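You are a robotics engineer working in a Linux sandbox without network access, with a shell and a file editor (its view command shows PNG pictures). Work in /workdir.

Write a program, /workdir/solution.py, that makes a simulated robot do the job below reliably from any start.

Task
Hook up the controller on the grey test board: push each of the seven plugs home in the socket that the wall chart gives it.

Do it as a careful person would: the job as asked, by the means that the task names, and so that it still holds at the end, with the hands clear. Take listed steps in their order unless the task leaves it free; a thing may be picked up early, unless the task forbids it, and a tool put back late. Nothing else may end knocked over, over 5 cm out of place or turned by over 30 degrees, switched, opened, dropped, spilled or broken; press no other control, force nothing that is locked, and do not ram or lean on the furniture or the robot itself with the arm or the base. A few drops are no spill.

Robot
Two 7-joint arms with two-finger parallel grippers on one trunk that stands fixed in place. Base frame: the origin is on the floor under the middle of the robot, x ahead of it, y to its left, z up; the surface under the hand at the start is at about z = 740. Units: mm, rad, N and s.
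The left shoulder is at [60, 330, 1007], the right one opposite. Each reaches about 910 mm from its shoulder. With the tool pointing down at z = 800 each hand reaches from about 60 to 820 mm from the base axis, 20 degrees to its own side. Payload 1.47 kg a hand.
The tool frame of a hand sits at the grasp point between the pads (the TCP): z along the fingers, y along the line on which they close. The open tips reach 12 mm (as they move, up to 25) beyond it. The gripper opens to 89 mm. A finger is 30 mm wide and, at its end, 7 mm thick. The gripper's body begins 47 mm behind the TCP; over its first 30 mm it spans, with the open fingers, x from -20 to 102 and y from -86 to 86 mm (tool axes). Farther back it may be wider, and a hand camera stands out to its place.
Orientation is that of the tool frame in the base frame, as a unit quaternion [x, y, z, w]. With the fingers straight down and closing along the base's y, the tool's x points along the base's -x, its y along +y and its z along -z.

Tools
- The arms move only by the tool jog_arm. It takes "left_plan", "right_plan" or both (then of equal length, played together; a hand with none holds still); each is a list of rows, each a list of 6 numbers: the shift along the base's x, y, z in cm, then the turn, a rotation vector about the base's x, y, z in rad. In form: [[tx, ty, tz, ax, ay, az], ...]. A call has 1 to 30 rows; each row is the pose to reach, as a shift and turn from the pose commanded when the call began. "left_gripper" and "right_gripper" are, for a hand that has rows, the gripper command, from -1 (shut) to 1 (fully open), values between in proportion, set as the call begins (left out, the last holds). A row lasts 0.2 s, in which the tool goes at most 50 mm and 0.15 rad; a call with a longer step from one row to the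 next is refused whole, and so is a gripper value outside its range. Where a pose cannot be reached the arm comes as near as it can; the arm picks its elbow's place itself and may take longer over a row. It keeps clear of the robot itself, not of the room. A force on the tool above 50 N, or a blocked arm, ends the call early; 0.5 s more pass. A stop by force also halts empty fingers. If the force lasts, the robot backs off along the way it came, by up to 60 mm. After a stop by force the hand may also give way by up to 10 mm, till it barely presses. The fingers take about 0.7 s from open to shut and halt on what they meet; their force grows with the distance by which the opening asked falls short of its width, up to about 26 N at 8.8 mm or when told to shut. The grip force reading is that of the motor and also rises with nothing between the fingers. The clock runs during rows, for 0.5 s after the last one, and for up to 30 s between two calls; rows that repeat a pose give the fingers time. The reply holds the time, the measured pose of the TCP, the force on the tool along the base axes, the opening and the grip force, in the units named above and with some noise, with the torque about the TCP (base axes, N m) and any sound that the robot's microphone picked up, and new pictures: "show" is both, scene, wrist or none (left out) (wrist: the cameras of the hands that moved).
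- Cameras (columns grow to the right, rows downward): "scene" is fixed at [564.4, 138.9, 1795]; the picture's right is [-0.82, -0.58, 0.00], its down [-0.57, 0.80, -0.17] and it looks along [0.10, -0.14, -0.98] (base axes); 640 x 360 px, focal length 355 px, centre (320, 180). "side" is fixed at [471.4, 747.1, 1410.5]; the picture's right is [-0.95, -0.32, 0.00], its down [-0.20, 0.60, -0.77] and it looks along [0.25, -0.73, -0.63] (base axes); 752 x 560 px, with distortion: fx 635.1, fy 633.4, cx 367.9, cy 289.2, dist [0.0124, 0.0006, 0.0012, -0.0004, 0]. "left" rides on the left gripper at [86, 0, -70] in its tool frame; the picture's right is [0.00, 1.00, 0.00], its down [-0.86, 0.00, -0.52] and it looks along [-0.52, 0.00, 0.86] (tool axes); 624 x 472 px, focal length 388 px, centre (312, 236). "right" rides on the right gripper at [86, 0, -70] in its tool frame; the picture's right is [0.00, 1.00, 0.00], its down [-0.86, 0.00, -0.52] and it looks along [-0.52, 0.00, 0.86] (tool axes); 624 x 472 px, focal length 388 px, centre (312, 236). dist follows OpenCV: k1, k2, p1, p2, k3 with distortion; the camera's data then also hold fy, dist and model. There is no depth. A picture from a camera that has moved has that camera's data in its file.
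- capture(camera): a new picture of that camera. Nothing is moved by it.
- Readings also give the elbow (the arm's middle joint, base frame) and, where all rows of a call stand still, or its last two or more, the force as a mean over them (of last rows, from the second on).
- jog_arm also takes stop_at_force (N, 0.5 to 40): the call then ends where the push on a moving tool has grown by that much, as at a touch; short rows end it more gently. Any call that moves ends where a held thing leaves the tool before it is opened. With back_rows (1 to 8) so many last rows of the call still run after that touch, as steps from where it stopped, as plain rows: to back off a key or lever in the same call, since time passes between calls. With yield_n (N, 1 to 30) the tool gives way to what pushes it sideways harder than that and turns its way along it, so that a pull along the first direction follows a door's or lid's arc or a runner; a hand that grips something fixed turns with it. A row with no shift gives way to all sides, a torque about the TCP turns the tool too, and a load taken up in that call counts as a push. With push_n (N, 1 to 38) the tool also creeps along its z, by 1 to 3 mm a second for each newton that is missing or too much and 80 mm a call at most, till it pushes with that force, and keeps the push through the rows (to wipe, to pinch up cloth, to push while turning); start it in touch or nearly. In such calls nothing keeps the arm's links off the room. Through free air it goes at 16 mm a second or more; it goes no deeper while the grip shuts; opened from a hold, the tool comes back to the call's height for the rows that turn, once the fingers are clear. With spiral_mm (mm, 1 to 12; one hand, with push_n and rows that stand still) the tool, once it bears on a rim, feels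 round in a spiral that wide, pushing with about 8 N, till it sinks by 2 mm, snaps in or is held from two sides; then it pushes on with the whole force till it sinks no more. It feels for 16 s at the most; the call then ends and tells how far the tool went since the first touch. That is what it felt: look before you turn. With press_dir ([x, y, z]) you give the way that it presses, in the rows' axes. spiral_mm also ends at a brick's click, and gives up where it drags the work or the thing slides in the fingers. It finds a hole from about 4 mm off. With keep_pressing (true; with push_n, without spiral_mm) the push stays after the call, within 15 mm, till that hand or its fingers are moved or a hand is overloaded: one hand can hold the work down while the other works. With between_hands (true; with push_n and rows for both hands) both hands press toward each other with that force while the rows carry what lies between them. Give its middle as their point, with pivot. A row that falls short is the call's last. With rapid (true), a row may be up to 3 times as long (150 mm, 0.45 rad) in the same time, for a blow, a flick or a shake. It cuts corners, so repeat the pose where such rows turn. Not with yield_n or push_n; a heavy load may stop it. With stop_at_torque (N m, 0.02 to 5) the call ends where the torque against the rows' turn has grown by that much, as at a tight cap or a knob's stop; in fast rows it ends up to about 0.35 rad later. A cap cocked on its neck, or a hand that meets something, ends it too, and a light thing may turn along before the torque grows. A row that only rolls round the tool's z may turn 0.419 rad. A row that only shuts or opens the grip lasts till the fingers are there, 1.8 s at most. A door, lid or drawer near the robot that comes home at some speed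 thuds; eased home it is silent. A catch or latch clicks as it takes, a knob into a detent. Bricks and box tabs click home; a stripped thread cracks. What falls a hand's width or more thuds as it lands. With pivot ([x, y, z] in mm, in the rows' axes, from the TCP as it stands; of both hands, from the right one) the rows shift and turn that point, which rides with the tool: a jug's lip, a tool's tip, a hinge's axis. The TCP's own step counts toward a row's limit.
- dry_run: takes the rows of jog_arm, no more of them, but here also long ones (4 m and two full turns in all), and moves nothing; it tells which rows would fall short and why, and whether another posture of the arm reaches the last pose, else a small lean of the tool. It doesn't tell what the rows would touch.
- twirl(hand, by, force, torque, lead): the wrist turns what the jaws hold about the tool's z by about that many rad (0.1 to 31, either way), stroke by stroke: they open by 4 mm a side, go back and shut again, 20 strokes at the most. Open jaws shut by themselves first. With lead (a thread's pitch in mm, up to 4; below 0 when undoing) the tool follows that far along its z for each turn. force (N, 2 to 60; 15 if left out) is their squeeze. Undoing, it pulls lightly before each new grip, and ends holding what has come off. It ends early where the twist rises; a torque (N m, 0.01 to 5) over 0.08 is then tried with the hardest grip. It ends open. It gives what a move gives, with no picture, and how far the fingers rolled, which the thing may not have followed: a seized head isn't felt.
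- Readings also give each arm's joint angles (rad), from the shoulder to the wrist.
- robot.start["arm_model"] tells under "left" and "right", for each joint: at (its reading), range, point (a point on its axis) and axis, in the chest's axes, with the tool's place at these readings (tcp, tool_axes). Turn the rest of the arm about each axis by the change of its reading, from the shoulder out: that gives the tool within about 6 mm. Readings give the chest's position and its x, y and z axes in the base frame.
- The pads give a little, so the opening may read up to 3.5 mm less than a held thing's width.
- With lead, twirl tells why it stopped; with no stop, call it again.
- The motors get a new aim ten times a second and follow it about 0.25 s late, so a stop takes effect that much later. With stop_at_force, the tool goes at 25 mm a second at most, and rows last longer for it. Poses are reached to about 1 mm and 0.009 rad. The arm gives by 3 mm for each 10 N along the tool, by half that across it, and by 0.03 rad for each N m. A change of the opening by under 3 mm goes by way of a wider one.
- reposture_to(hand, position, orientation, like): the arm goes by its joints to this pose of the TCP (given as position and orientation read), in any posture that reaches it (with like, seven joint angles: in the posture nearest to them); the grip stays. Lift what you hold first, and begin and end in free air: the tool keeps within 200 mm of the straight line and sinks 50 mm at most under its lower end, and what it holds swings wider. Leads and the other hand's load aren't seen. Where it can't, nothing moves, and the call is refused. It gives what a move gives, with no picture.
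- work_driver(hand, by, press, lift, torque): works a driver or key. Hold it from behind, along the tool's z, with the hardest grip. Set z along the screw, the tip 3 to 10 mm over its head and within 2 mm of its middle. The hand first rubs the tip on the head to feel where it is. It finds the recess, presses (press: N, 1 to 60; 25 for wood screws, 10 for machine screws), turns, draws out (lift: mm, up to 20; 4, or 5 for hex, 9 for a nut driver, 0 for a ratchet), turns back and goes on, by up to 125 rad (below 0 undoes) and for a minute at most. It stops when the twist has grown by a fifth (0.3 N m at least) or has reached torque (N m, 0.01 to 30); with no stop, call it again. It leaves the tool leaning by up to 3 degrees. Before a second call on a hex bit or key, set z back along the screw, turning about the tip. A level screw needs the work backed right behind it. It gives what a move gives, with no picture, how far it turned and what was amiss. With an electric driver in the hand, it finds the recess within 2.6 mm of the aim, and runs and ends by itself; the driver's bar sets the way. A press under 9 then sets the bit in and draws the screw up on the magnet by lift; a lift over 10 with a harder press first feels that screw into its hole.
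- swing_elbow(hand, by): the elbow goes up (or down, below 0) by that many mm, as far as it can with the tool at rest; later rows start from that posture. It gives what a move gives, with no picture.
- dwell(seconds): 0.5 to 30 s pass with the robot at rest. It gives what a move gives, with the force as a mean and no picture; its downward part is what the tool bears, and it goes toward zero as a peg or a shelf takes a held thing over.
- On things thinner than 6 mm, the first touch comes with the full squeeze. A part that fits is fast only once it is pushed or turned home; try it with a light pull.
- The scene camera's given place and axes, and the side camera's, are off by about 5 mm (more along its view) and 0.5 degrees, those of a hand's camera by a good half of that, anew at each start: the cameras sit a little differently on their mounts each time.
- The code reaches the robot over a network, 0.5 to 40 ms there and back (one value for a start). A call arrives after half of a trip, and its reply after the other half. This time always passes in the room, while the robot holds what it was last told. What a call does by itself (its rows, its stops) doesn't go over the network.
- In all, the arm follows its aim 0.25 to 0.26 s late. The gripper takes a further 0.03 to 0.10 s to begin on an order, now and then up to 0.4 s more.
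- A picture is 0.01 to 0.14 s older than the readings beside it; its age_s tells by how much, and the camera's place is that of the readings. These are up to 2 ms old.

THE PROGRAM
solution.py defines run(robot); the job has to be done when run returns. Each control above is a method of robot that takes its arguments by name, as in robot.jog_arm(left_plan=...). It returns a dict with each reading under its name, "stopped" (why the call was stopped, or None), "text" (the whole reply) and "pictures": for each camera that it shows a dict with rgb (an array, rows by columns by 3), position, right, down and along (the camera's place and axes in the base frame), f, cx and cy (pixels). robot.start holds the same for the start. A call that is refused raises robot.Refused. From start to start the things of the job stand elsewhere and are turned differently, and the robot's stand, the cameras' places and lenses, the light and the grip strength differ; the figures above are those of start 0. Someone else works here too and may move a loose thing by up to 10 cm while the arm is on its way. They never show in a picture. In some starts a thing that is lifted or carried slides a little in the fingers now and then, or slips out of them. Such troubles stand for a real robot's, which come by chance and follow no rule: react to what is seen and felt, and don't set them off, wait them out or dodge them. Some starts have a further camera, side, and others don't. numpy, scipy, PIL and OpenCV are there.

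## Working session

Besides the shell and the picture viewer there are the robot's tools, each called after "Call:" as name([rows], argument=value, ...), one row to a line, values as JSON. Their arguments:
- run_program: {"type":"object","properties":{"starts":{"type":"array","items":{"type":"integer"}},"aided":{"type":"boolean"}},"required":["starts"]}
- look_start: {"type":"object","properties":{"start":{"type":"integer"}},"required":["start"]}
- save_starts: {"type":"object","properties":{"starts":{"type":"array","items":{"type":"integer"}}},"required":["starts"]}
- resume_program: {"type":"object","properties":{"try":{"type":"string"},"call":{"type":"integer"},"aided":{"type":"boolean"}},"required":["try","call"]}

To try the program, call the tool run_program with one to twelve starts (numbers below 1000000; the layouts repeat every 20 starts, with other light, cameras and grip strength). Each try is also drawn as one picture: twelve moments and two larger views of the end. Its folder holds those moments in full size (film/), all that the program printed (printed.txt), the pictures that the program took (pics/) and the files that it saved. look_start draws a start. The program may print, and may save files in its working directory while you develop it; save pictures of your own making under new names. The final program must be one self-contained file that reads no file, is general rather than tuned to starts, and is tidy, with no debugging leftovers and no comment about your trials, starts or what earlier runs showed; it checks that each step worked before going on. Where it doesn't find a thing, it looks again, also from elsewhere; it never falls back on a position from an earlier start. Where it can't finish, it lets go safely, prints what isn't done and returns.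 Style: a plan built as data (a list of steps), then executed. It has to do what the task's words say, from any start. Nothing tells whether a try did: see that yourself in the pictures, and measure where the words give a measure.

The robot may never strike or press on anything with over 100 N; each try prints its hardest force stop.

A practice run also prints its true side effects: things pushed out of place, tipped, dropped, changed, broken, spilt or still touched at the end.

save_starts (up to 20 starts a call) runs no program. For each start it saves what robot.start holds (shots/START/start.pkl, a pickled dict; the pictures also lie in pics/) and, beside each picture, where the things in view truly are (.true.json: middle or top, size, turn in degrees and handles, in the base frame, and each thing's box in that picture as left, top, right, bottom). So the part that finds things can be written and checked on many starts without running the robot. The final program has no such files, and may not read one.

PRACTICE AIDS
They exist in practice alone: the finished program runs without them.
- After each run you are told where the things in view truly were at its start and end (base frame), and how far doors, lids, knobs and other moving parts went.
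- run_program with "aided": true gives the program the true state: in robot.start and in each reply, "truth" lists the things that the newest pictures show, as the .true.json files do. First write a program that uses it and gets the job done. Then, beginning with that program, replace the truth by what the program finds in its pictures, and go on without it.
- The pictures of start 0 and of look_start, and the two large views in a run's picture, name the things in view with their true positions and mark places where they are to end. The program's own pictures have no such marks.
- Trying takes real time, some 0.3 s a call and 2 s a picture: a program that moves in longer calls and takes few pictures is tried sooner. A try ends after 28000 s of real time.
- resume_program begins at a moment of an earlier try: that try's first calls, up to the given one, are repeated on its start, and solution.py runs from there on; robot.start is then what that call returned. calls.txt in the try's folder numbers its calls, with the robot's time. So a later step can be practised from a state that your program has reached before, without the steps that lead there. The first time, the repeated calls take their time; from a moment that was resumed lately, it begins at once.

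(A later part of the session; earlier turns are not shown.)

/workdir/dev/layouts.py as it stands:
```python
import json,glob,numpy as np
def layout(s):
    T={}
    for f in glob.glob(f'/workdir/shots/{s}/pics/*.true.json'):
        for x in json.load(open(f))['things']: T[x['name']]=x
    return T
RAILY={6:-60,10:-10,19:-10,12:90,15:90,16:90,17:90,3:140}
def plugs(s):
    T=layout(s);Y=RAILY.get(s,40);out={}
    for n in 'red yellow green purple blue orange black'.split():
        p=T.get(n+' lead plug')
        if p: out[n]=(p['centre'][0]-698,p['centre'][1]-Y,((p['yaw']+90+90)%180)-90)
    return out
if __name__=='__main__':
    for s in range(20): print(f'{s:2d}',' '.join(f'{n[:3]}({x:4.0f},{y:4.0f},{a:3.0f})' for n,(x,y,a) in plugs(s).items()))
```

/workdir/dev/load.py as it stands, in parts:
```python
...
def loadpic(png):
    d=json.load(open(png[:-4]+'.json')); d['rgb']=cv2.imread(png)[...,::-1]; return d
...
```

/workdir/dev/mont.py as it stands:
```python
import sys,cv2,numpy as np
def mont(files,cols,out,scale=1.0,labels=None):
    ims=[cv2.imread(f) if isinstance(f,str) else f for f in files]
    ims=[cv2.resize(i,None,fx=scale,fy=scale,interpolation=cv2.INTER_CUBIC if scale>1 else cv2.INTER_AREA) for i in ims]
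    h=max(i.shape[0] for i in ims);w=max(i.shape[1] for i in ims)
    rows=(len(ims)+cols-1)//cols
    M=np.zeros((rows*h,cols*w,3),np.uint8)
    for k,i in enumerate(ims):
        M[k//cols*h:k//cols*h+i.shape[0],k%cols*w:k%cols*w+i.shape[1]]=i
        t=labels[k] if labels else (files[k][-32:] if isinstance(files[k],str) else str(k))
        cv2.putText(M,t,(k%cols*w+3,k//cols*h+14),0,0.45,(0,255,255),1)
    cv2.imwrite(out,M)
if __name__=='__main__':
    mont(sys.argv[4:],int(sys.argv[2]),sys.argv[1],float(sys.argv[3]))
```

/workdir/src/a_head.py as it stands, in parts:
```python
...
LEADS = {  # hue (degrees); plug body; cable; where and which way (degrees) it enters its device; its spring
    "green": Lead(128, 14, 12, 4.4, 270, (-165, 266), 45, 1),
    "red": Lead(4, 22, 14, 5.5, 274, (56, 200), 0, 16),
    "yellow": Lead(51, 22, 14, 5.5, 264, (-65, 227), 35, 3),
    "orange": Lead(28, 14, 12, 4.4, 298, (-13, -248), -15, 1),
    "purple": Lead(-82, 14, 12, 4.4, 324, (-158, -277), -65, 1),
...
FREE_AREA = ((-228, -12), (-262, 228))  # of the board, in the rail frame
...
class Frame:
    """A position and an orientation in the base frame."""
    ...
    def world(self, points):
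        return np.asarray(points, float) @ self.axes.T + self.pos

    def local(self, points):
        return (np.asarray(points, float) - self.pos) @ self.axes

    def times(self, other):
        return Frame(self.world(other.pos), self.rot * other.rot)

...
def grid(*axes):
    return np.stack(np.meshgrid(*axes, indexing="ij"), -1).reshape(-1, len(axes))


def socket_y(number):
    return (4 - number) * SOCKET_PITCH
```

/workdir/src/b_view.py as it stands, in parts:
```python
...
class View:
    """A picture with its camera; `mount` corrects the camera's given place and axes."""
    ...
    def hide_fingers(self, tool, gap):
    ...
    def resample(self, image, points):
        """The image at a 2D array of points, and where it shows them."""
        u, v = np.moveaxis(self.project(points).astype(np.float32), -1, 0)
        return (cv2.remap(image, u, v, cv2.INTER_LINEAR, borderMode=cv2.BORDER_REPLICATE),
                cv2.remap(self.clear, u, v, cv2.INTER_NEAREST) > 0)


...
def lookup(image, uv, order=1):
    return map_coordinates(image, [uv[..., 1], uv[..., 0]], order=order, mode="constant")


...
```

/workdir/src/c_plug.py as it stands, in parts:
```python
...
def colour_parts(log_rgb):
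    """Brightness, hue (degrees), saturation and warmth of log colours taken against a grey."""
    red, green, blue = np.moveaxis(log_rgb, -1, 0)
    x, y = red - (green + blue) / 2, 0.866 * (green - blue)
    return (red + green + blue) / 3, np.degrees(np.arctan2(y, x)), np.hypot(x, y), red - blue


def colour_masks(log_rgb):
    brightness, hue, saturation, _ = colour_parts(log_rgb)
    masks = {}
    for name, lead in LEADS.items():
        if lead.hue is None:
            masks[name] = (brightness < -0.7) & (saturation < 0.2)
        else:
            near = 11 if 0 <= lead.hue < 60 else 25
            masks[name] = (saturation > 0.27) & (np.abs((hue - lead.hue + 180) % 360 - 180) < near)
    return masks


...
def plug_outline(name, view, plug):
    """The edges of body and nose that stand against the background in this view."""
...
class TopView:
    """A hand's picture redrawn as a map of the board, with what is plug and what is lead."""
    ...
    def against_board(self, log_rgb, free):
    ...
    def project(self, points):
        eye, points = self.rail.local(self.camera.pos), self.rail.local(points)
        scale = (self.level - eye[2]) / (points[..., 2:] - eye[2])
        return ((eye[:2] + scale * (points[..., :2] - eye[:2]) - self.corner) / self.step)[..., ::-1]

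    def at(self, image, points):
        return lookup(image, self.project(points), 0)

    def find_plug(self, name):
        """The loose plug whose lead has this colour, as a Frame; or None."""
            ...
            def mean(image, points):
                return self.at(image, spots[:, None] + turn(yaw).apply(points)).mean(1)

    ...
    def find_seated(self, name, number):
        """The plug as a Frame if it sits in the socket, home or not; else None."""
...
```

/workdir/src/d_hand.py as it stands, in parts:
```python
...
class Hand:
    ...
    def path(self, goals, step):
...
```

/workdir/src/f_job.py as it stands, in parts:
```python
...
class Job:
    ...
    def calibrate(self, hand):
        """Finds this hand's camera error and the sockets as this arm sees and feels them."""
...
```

View /tmp/m.png

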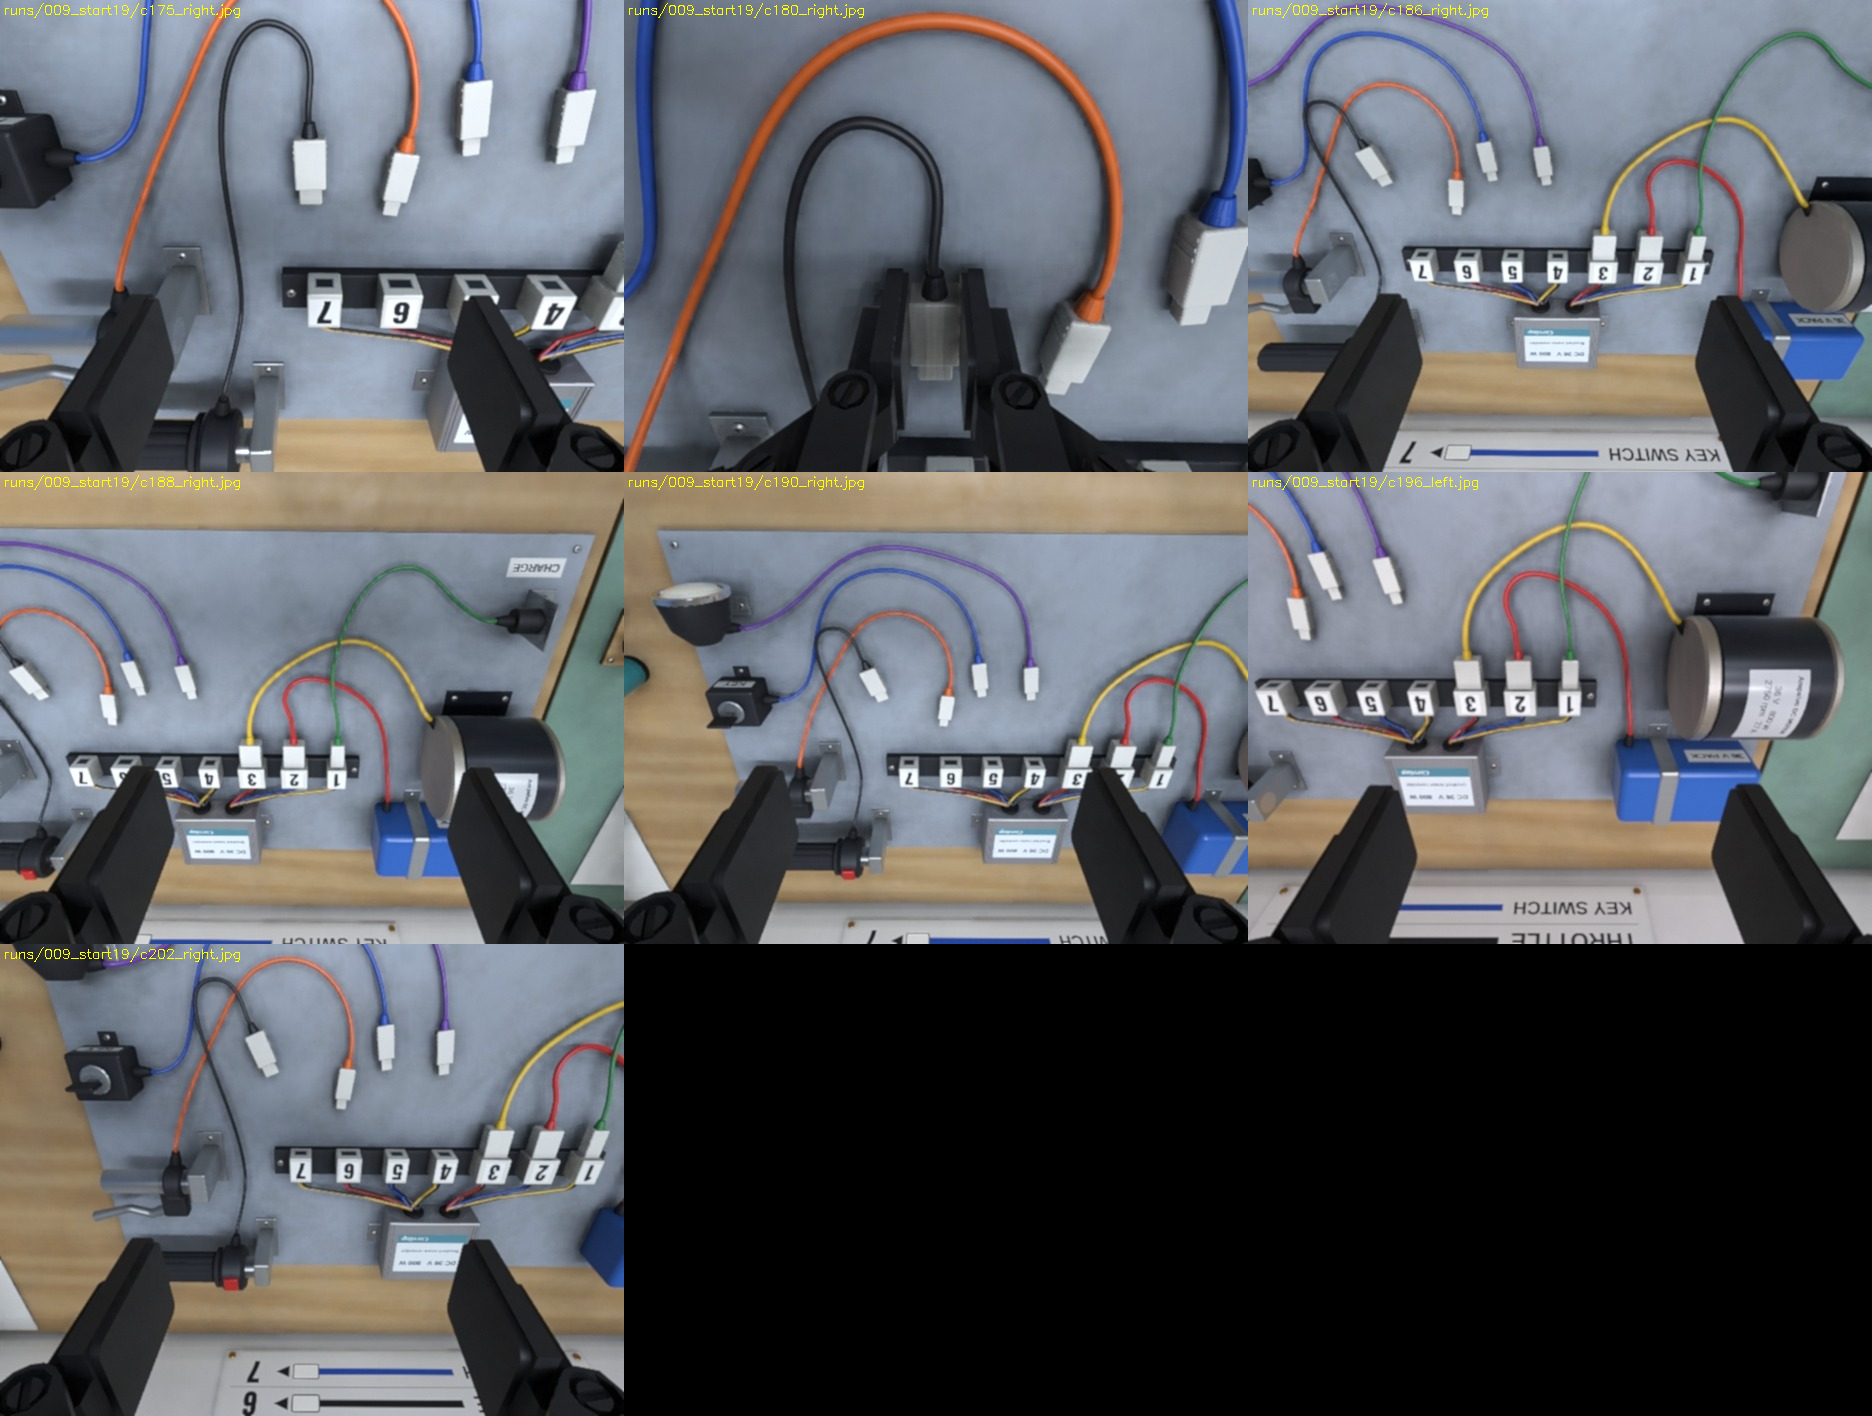

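View /tmp/m2.png

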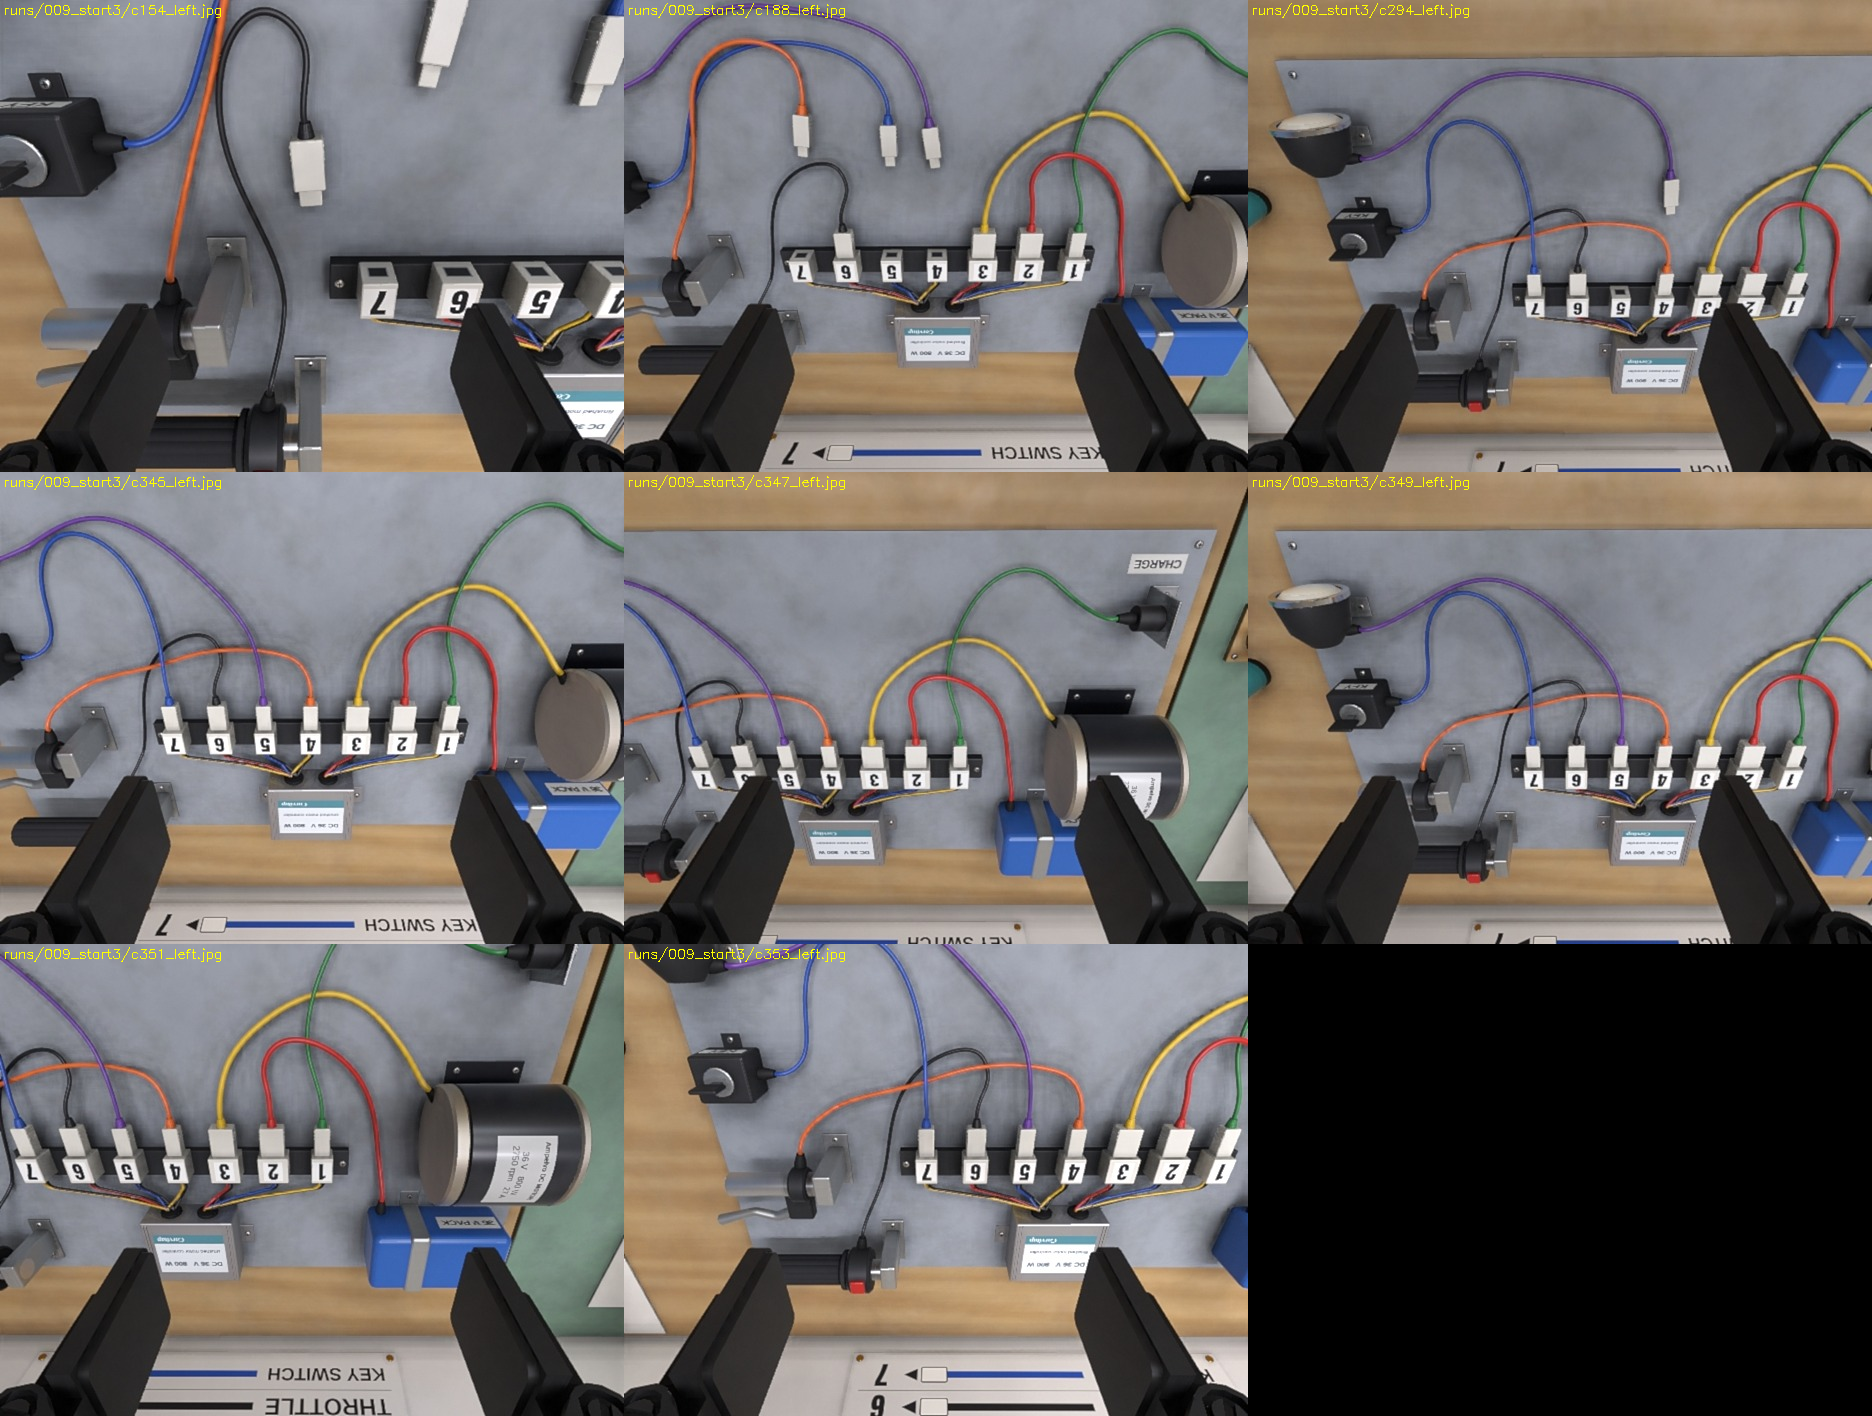

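```bash
cd /workdir && cat > dev/dataset.py <<'E'
exec(open('/workdir/dev/load.py').read())
import os
from layouts import RAILY
SOCK={'green': 1, 'red': 2, 'yellow': 3, 'orange': 4, 'purple': 5, 'black': 6, 'blue': 7}
def build(d):
    f=d+'/ds.pkl'
    if os.path.exists(f): return pickle.load(open(f,'rb'))
    L=pickle.load(open(d+'/log.pkl','rb')); s=int(d.split('start')[-1])%20
    pngs=sorted(p for p in glob.glob(d+'/pics/*.png') if not os.path.basename(p).startswith('000'))
    caps=[];last={}
    for n,tag,k,kw,r in L:
        if k=='capture':
            h=kw['camera']; caps.append(dict(n=n,tag=tag,h=h,tool=(last[h+'_position'],last[h+'_orientation']),gap=last[h+'_finger_gap'],truth={t['name'].split()[0]:t for t in r.get('truth') or [] if t['name'].endswith('lead plug')}))
        elif 'left_position' in r or 'right_position' in r: last.update(r)
    assert len(pngs)==len(caps),(d,len(pngs),len(caps))
    for c,p in zip(caps,pngs): c['png']=p; c['Y']=RAILY.get(s,40); c['run']=os.path.basename(d)
    for h in('left','right'):
        cal=[c for c in caps if c['tag']=='calibrate:'+h and c['h']==h][-4:]
        rail,mount,share=calibrate([mkview(c,None) for c in cal],Frame([698,RAILY.get(s,40),764],0.),763.9)
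        for c in caps:
            if c['h']==h: c['rail']=(rail.pos,rail.yaw); c['mount']=mount
    pickle.dump(caps,open(f,'wb')); return caps
def mkview(c,mount='own'):
    v=View(loadpic(c['png']),c['mount'] if isinstance(mount,str) else mount); v.hide_fingers(Frame(c['tool'][0],Rot.from_quat(c['tool'][1])),c['gap']); return v
def true_flat(c,name):
    t=c['truth'].get(name)
    return None if t is None else np.array([t['centre'][0]-698,t['centre'][1]-c['Y'],t['centre'][2]-764,(t['yaw']+180)%180-90])
def allcaps(pat='/workdir/runs/00[89]_*'):
    return [c for d in sorted(glob.glob(pat)) for c in build(d)]
def is_survey(c): return c['tool'][0][2]>1000 and not c['tag'].startswith(('find','read','calib'))
def is_close(c): return 860<c['tool'][0][2]<890 and c['gap']>80 and not c['tag'].startswith(('find','read','calib'))
E
cat > dev/t_prof.py <<'E'
exec(open('/workdir/dev/dataset.py').read())
C=allcaps(); print(len(C),sum(map(is_survey,C)),sum(map(is_close,C)))
from collections import defaultdict
R=defaultdict(list)
for c in [c for c in C if is_survey(c)][::3]:
    rail=Frame(*c['rail']); v=mkview(c)
    top=TopView(v,rail,np.arange(-280,10,1.0),np.arange(-300,280,1.0))
    rgb,seen=v.resample(cv2.GaussianBlur(v.rgb,(0,0),0.7),rail.world(top.cells))
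    (x0, x1), (y0, y1) = FREE_AREA; xs,ys=top.cells[:,0,0],top.cells[0,:,1]
    free = seen & np.outer((xs > x0) & (xs < x1), (ys > y0) & (ys < y1))
    b,h,s,w=colour_parts(top.against_board(np.log(rgb+10),free))
    t=true_flat(c,'black')
    if t is None: continue
    plug=rail.times(Frame(t[:3],np.radians(t[3])))
    P=plug.world(grid([-21,-23,-26,-29,-33,-37],[-1.5,0,1.5],[1]))
    B=top.at(b,P).reshape(6,3); S=top.at(s,P).reshape(6,3)
    print(c['run'],c['n'],t,'b',B.min(1),B.mean(1)[1:5].mean().round(2),'s',S.max(1)[1:5].max().round(2),'board dark',np.percentile(b[free&(s<0.2)],[0.5,1,2,3,5]))
E
python3 dev/t_prof.py
```

```text
329 103 54
008_start1 52 [ -38. -169.  -14.    4.] b [-0.95 -0.84 -0.94 -0.92 -0.91 -0.9 ] -0.76 s 0.04 board dark [-0.7  -0.49 -0.35 -0.27 -0.19]
008_start1 101 [ -38. -169.  -14.    4.] b [-1.04 -0.8  -1.06 -1.04 -0.93 -1.02] -0.82 s 0.03 board dark [-0.75 -0.53 -0.36 -0.28 -0.2 ]
008_start1 150 [ -9. -92.   1.   0.] b [-0.85 -0.81 -1.06 -0.82 -0.76 -0.76] -0.7 s 0.04 board dark [-0.69 -0.46 -0.32 -0.25 -0.19]
008_start1 167 [ -9. -92.   1.   0.] b [-0.79 -0.87 -1.   -0.74 -0.8  -0.85] -0.71 s 0.04 board dark [-0.65 -0.44 -0.31 -0.25 -0.18]
008_start1 191 [ -9. -92.   1.   0.] b [-0.77 -0.89 -0.94 -0.91 -0.75 -0.72] -0.7 s 0.05 board dark [-0.65 -0.44 -0.31 -0.25 -0.18]
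008_start1 215 [ -9. -92.   1.   0.] b [-0.78 -0.79 -0.98 -0.87 -0.74 -0.77] -0.71 s 0.04 board dark [-0.65 -0.43 -0.31 -0.25 -0.18]
008_start13 44 [ -96. -173.  -14.    8.] b [-0.68 -0.72 -1.07 -0.9  -0.71 -0.69] -0.72 s 0.05 board dark [-0.67 -0.55 -0.42 -0.31 -0.19]
008_start13 89 [ -96. -173.  -14.    8.] b [-0.76 -0.71 -0.79 -0.89 -0.88 -0.87] -0.69 s 0.04 board dark [-0.71 -0.49 -0.34 -0.28 -0.2 ]
008_start13 151 [ -9. -92.   2.   0.] b [-0.73 -0.75 -1.01 -0.81 -0.75 -0.8 ] -0.7 s 0.05 board dark [-0.66 -0.42 -0.3  -0.24 -0.18]
008_start13 195 [ -9. -92.   2.   0.] b [-0.78 -0.8  -0.9  -0.98 -0.84 -0.66] -0.74 s 0.04 board dark [-0.63 -0.42 -0.31 -0.25 -0.18]
008_start4 60 [ -71. -137.  -14.   -3.] b [-0.89 -0.92 -0.92 -0.91 -0.81 -0.84] -0.76 s 0.04 board dark [-0.64 -0.48 -0.34 -0.27 -0.19]
008_start4 105 [ -71. -137.  -14.   -3.] b [-0.85 -0.74 -0.92 -1.02 -0.87 -0.75] -0.76 s 0.04 board dark [-0.62 -0.43 -0.31 -0.26 -0.19]
008_start4 140 [ -9. -92.   2.   0.] b [-0.81 -0.79 -1.09 -0.89 -0.84 -0.88] -0.8 s 0.06 board dark [-0.74 -0.46 -0.32 -0.26 -0.19]
008_start6 44 [ -72. -184.  -14.    4.] b [-0.9  -0.83 -1.   -0.91 -0.72 -0.77] -0.72 s 0.04 board dark [-0.67 -0.49 -0.35 -0.27 -0.19]
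009_start13 53 [ -96. -173.  -14.    8.] b [-0.77 -0.8  -0.8  -0.8  -0.8  -0.78] -0.66 s 0.04 board dark [-0.71 -0.49 -0.35 -0.27 -0.2 ]
009_start13 165 [ -96. -173.  -14.    8.] b [-0.94 -0.89 -0.77 -0.96 -0.77 -0.7 ] -0.64 s 0.04 board dark [-0.71 -0.49 -0.34 -0.28 -0.2 ]
009_start13 260 [ -9. -92.   2.   0.] b [-0.81 -0.84 -1.03 -0.88 -0.82 -0.82] -0.72 s 0.04 board dark [-0.64 -0.43 -0.3  -0.24 -0.18]
009_start13 300 [ -9. -92.   2.   0.] b [-0.87 -0.89 -0.96 -0.8  -0.82 -0.83] -0.72 s 0.05 board dark [-0.7  -0.55 -0.38 -0.28 -0.19]
009_start13 340 [ -9. -92.   2.   0.] b [-0.91 -0.89 -1.04 -0.86 -0.83 -0.81] -0.73 s 0.06 board dark [-0.7  -0.54 -0.36 -0.27 -0.18]
009_start19 97 [ -66. -147.  -14.    2.] b [-0.73 -0.75 -0.88 -0.86 -0.77 -0.67] -0.71 s 0.04 board dark [-0.58 -0.46 -0.32 -0.25 -0.18]
009_start19 186 [ -89. -170.  -14.   21.] b [-0.54 -0.81 -0.83 -0.69 -0.54 -0.51] -0.58 s 0.03 board dark [-0.61 -0.46 -0.32 -0.25 -0.19]
009_start19 196 [ -89. -170.  -14.   21.] b [0.03 0.04 0.05 0.05 0.04 0.06] 0.05 s 0.02 board dark [-0.43 -0.37 -0.3  -0.25 -0.2 ]
009_start19 240 [ -89. -170.  -14.   22.] b [-0.67 -0.77 -0.68 -0.61 -0.52 -0.64] -0.55 s 0.03 board dark [-0.52 -0.38 -0.28 -0.24 -0.18]
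009_start19 254 [ -89. -170.  -14.   22.] b [-0.55 -0.78 -0.84 -0.69 -0.47 -0.44] -0.57 s 0.04 board dark [-0.65 -0.58 -0.45 -0.35 -0.24]
009_start19 294 [ -89. -170.  -14.   22.] b [-0.79 -0.71 -0.78 -0.66 -0.57 -0.48] -0.56 s 0.04 board dark [-0.61 -0.5  -0.35 -0.26 -0.18]
009_start19 342 [ -54. -150.  -13.  -20.] b [-1.1  -1.   -1.03 -0.85 -0.84 -0.93] -0.82 s 0.63 board dark [-0.61 -0.43 -0.31 -0.25 -0.18]
009_start19 352 [ -54. -150.  -13.  -20.] b [-0.9  -1.03 -1.15 -0.6  -0.29 -0.32] -0.68 s 0.56 board dark [-0.56 -0.46 -0.34 -0.29 -0.22]
009_start3 80 [ -56. -177.  -14.    4.] b [-0.82 -0.85 -0.76 -1.09 -0.83 -0.86] -0.73 s 0.03 board dark [-0.67 -0.52 -0.38 -0.29 -0.2 ]
009_start3 188 [ -9. -92.   1.   0.] b [-0.72 -0.75 -0.7  -0.96 -0.81 -0.64] -0.64 s 0.04 board dark [-0.61 -0.46 -0.33 -0.27 -0.19]
009_start3 203 [ -9. -92.   1.   0.] b [-0.81 -0.78 -0.89 -0.92 -0.68 -0.62] -0.71 s 0.04 board dark [-0.65 -0.53 -0.4  -0.31 -0.2 ]
009_start3 277 [ -9. -92.   1.   0.] b [-0.6  -0.64 -0.74 -1.05 -0.77 -0.74] -0.59 s 0.04 board dark [-0.6  -0.44 -0.31 -0.25 -0.18]
009_start3 292 [ -9. -92.   1.   0.] b [-0.61 -0.67 -0.69 -0.92 -0.66 -0.78] -0.64 s 0.05 board dark [-0.61 -0.44 -0.31 -0.25 -0.18]
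009_start3 307 [ -9. -92.   1.   0.] b [-0.69 -0.67 -0.67 -0.82 -0.65 -0.62] -0.59 s 0.04 board dark [-0.59 -0.44 -0.32 -0.26 -0.18]
009_start3 347 [ -9. -92.   1.   0.] b [-0.57 -0.63 -0.71 -0.91 -0.66 -0.78] -0.6 s 0.04 board dark [-0.59 -0.44 -0.32 -0.26 -0.19]
009_start3 353 [ -9. -92.   1.   0.] b [-0.69 -0.7  -0.78 -0.77 -0.58 -0.51] -0.54 s 0.04 board dark [-0.68 -0.54 -0.39 -0.3  -0.21]
```

```bash
cd /workdir && sed -i 's/(brightness < -0.7) & (saturation < 0.2)/(brightness < -0.45) \& (saturation < 0.2)/' src/c_plug.py && cat > dev/t_prof2.py <<'E'
exec(open('/workdir/dev/dataset.py').read())
C=allcaps()
rows=[]
for c in [c for c in C if is_survey(c)][::7]:
    rail=Frame(*c['rail']); v=mkview(c)
    top=TopView(v,rail,np.arange(-280,10,1.0),np.arange(-300,280,1.0))
    for name,number in SOCK.items():
        t=true_flat(c,name)
        if t is None or t[0]<-12 or name not in('black','red','orange'): continue
        lead, xs = LEADS[name], np.arange(-40, -19, 1.0)
        out=[]
        for ys in (np.linspace(2 - lead.width / 2, lead.width / 2 - 2, 9),):
            lane = grid(xs, socket_y(number) + ys, [lead.height / 2])
            out.append(lookup(top.relief, top.project(rail.world(lane))).reshape(len(xs), -1).mean(1))
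            out.append(lookup(v.relief, v.project(rail.world(lane))).reshape(len(xs), -1).mean(1))
        p=top.find_seated(name,number)
        print(c['run'][4:],c['n'],name[:3],t[0],p and rail.local(p.pos)[0].round(1),out[0].astype(int),out[1].astype(int))
E
python3 dev/t_prof2.py
```

```text
start1 152 red -11.0 -9.2 [ 47  51  56  62  69  73  73  74  75  78  83  95 122 152 165 167 167 167 168 168 168] [ 74  74  82  95 106 109 109 108 110 112 117 125 149 181 208 217 215 214 214 214 214]
start1 152 bla -9.0 None [ 38  38  38  39  41  43  45  48  52  59  70  88 115 146 164 168 168 168 168 168 168] [ 83  79  76  76  76  75  73  71  72  74  81  96 136 183 211 217 214 214 213 213 213]
start1 213 red -11.0 -9.2 [ 43  43  45  48  53  60  65  70  74  79  86 100 128 155 167 168 168 168 168 168 168] [ 87  83  81  82  86  92  96  98 101 105 111 122 143 177 197 197 195 194 194 193 193]
start1 213 ora -9.0 -8.0 [ 48  48  48  47  46  45  44  44  43  43  44  50  71 116 156 168 168 168 168 168 168] [ 94  91  89  93  99 102 105 109 110 110 113 119 138 172 202 204 200 199 199 198 198]
start1 213 bla -9.0 -9.0 [ 38  37  36  36  38  42  48  55  61  69  81  99 127 156 167 168 168 168 168 168 168] [ 76  71  65  62  62  62  62  65  66  67  72  89 123 168 195 196 194 194 194 194 194]
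start13 197 ora -9.0 -9.2 [ 48  48  48  48  47  48  49  48  47  47  52  71 114 156 167 168 168 168 168 168 168] [118 117 121 127 130 129 130 131 132 133 139 160 193 225 234 232 231 230 230 230 230]
start13 197 bla -9.0 -9.2 [ 33  34  35  38  44  52  60  66  69  74  83  97 122 150 165 168 168 168 168 168 168] [ 79  74  71  70  73  78  81  82  82  84  92 113 149 199 224 231 229 227 227 227 227]
start4 127 red -9.0 -8.5 [ 43  44  49  57  67  71  71  70  72  75  79  89 113 144 159 163 165 167 168 168 168] [ 79  78  83  96 112 115 113 111 112 115 118 124 143 177 222 226 224 222 222 222 222]
start4 127 bla -9.0 -8.0 [ 38  38  38  38  40  42  45  48  52  57  65  77  96 129 155 166 168 168 168 168 168] [ 84  79  75  72  72  72  71  71  71  71  75  81 108 160 213 224 220 218 218 218 218]
start13 296 red -9.0 -11.0 [ 43  43  44  46  49  53  57  61  67  79 109 151 165 167 167 168 168 168 168 168 168] [102 101 102 103 106 110 113 116 121 135 163 205 236 237 234 234 234 235 235 235 235]
start13 296 ora -9.0 -9.2 [ 48  48  47  46  45  45  44  43  42  44  49  71 118 158 168 168 168 168 168 168 168] [109 105 107 117 122 123 125 125 127 128 134 157 197 233 239 237 236 236 236 237 237]
start13 296 bla -9.0 -8.7 [ 35  36  37  38  40  43  48  52  58  64  73  89 119 150 165 168 168 168 168 168 168] [ 92  85  78  75  76  74  75  79  80  82  88 106 144 198 234 236 233 232 233 233 233]
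start19 196 red -9.0 -9.5 [ 45  45  44  44  46  49  53  56  60  65  76  99 135 161 168 168 168 168 168 168 168] [ 94  92  89  88  87  87  89  93  96  99 108 130 163 191 203 203 202 202 203 203 203]
start19 290 red -9.0 -10.0 [ 44  43  44  46  49  52  55  58  63  71  88 121 156 167 168 168 168 168 168 168 168] [ 99  97  96  96  98 101 103 105 108 116 134 161 192 214 221 221 220 220 220 220 219]
start19 346 red -9.0 None [ 46  46  46  47  48  50  53  57  63  75 102 138 161 167 168 168 168 168 168 168 168] [113 113 113 112 112 112 112 114 119 130 156 186 213 229 231 232 232 231 231 231 232]
start19 346 ora -9.0 -9.5 [ 48  49  49  48  49  49  48  47  47  50  63  93 135 162 168 168 168 168 168 168 168] [122 124 128 131 132 132 133 133 137 145 163 188 216 231 238 239 239 239 239 239 239]
start3 188 red -9.0 -10.5 [ 45  46  47  49  53  58  62  67  73  85 111 144 162 166 167 167 167 168 168 168 168] [ 94  93  93  95  98 101 103 106 110 120 144 179 210 219 217 216 216 215 215 214 214]
start3 188 bla -9.0 -11.5 [ 35  36  38  41  44  49  55  64  76  98 130 156 166 168 168 168 168 168 168 168 168] [ 74  72  72  71  71  72  73  75  84 108 151 190 205 207 206 206 206 206 206 206 206]
start3 279 red -9.0 -10.5 [ 47  47  48  50  52  55  59  64  71  84 107 139 158 162 161 162 163 163 163 163 163] [110 110 111 112 113 114 115 118 124 135 155 185 221 233 236 234 234 234 234 234 234]
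start3 279 ora -9.0 -9.5 [ 46  47  47  47  48  48  47  46  47  49  59  88 133 162 168 168 168 168 168 168 168] [115 118 122 126 129 130 130 131 133 137 146 172 205 226 233 231 231 230 230 229 229]
start3 279 bla -9.0 -11.3 [ 35  38  44  50  56  61  66  74  85 101 126 152 164 166 167 167 168 168 168 168 167] [ 67  67  68  70  73  75  77  80  91 115 151 192 219 227 228 226 225 225 225 224 224]
start3 345 red -9.0 -10.5 [ 45  45  46  48  53  59  64  68  73  82 104 137 160 165 166 166 167 167 168 168 168] [103 101 101 103 107 113 115 117 121 130 152 188 228 238 237 235 235 236 236 236 236]
start3 345 ora -9.0 -9.8 [ 48  48  47  46  45  43  43  43  44  45  52  80 132 162 168 168 168 168 168 168 168] [108 107 111 116 118 120 122 124 125 127 137 167 207 230 234 232 232 233 233 234 234]
start3 345 bla -9.0 -10.8 [ 38  38  39  40  42  45  49  56  66  81 106 140 161 167 168 168 168 168 168 168 168] [ 85  80  80  79  77  76  75  76  79  91 120 170 212 228 229 228 228 228 228 228 228]
```

```bash
cd /workdir && cat > dev/t_find.py <<'E'
exec(open('/workdir/dev/dataset.py').read())
from multiprocessing import Pool
def one(c):
    rail=Frame(*c['rail']); v=mkview(c); out=[]
    flat=lambda p:np.array([p.pos[0]-rail.pos[0],p.pos[1]-rail.pos[1],np.degrees(p.yaw)])
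    if is_survey(c):
        top=TopView(v,rail,np.arange(-280,10,1.0),np.arange(-300,280,1.0))
        for name,number in SOCK.items():
            t=true_flat(c,name); s=top.find_seated(name,number); p=None if s else top.find_plug(name)
            vis=t is not None and top.at(top.clear,rail.times(Frame(t[:3],np.radians(t[3]))).world(grid([-33,0,9 if t[0]>-12 else 19],[-8,8],[5]))).min()>0
            out.append(('survey',c['run'],c['n'],name,t,vis,s and flat(s),p and flat(p)))
    else:
        name=c['tag'].split(':')[1]; t=true_flat(c,name)
        if t is not None and t[0]<-12:
            x,y=t[:2]
            top=TopView(v,rail,np.arange(x-90,x+70,0.5),np.arange(y-110,y+110,0.5)); p=top.find_plug(name)
            out.append(('close',c['run'],c['n'],name,t,True,None,p and flat(p)))
    return out
if __name__=='__main__':
    C=[c for c in allcaps(*sys.argv[2:3]) if (is_survey(c) and sys.argv[1]!='close') or (is_close(c) and sys.argv[1]!='survey')]
    with Pool(2) as P: R=[r for o in P.map(one,C) for r in o]
    E={'survey':[],'close':[],'seat':[]}
    for kind,run,n,name,t,vis,s,p in R:
        tag=f'{kind} {run} {n} {name} true {t}'
        if s is not None:
            if t is None or t[0]<-20: print('FALSE SEAT',tag,s)
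            else: E['seat'].append([s[0]-t[0]])
        elif p is not None:
            if t is None: print('UNLISTED',tag,p); continue
            e=p-t[[0,1,3]]; e[2]=(e[2]+180)%360-180
            if np.abs(e[:2]).max()>(2.5 if kind=='close' else 4) or abs(e[2])>(3 if kind=='close' else 8): print('OFF',tag,e,vis)
            E[kind].append(e)
        elif vis: print('MISS',tag)
    for k,e in E.items():
        if e: print(k,len(e),'mean',np.mean(e,0),'std',np.std(e,0),'min',np.min(e,0),'max',np.max(e,0))
E
time python3 dev/t_find.py all
```

```text
OFF close 008_start13 137 black true [ -81. -159.  -14.  -10.] [-9.09  1.98  0.03] True
OFF survey 009_start13 165 orange true [-118. -111.  -14.    3.] [4.31 0.39 0.96] True
MISS survey 009_start19 344 black true [ -54. -150.  -13.  -20.]
MISS survey 009_start19 346 black true [ -54. -150.  -13.  -20.]
MISS survey 009_start19 358 black true [ -54. -150.  -13.  -20.]
survey 337 mean [-0.21 -0.24  0.03] std [0.71 0.51 0.84] min [-2.44 -2.02 -3.52] max [4.31 1.24 2.48]
close 54 mean [-0.31 -0.09  0.16] std [1.28 0.5  0.39] min [-9.09 -0.91 -0.75] max [0.74 1.98 0.96]
seat 356 mean [-0.61] std [1.03] min [-3.51] max [3.63]
real	0m52.183s
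user	1m37.589s
sys	0m3.319s
```

```bash
cd /workdir && cat > dev/show_find.py <<'E'
exec(open('/workdir/dev/dataset.py').read())
ims=[]
for spec in sys.argv[1:]:
    run,n,name=spec.split(':'); c=[c for c in build('/workdir/runs/'+run) if c['n']==int(n)][0]
    rail=Frame(*c['rail']); v=mkview(c); t=true_flat(c,name); x,y=t[:2]
    top=TopView(v,rail,np.arange(-280,10,1.0),np.arange(-300,280,1.0)) if is_survey(c) else TopView(v,rail,np.arange(x-90,x+70,0.5),np.arange(y-110,y+110,0.5))
    p=top.find_plug(name); print(spec,t,p and (p.pos-rail.pos,np.degrees(p.yaw)))
    cells=grid(np.arange(x-55,x+45,0.25),np.arange(y-45,y+45,0.25),[top.level]).reshape(400,360,3); W=rail.world(cells)
    rgb,_=v.resample(v.rgb,W); a=rgb[...,::-1].astype('uint8').copy()
    b=cv2.cvtColor(np.clip(lookup(top.relief,top.project(W)),0,255).astype('uint8'),cv2.COLOR_GRAY2BGR); b[top.at(top.masks[name],W)>0]=(0,160,0)
    if p:
        u=(top.project(p.world(plug_outline(name,top,p)[:,:3]))[:,::-1]*top.step+top.corner-[x-55,y-45])*4
        for i,j in u: cv2.circle(b,(int(j),int(i)),1,(0,0,255),-1)
    ims+=[a,b]
mont(ims,4,'/tmp/m.png')
E
python3 dev/show_find.py 008_start13:137:black 009_start13:165:orange 009_start19:344:black 009_start19:358:black 009_start3:154:black 009_start19:342:black
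```

```text
008_start13:137:black [ -81. -159.  -14.  -10.] (array([ -90.09, -157.02,  -14.  ]), np.float64(-9.968160192891474))
009_start13:165:orange [-118. -111.  -14.    3.] (array([-113.69, -110.61,  -14.  ]), np.float64(3.962720285207412))
009_start19:344:black [ -54. -150.  -13.  -20.] None
009_start19:358:black [ -54. -150.  -13.  -20.] None
009_start3:154:black [ -56. -177.  -14.    4.] (array([ -56.68, -177.18,  -14.  ]), np.float64(3.3743113757204175))
009_start19:342:black [ -54. -150.  -13.  -20.] (array([ -50.45, -152.02,  -14.  ]), np.float64(-19.8900180485501))
```

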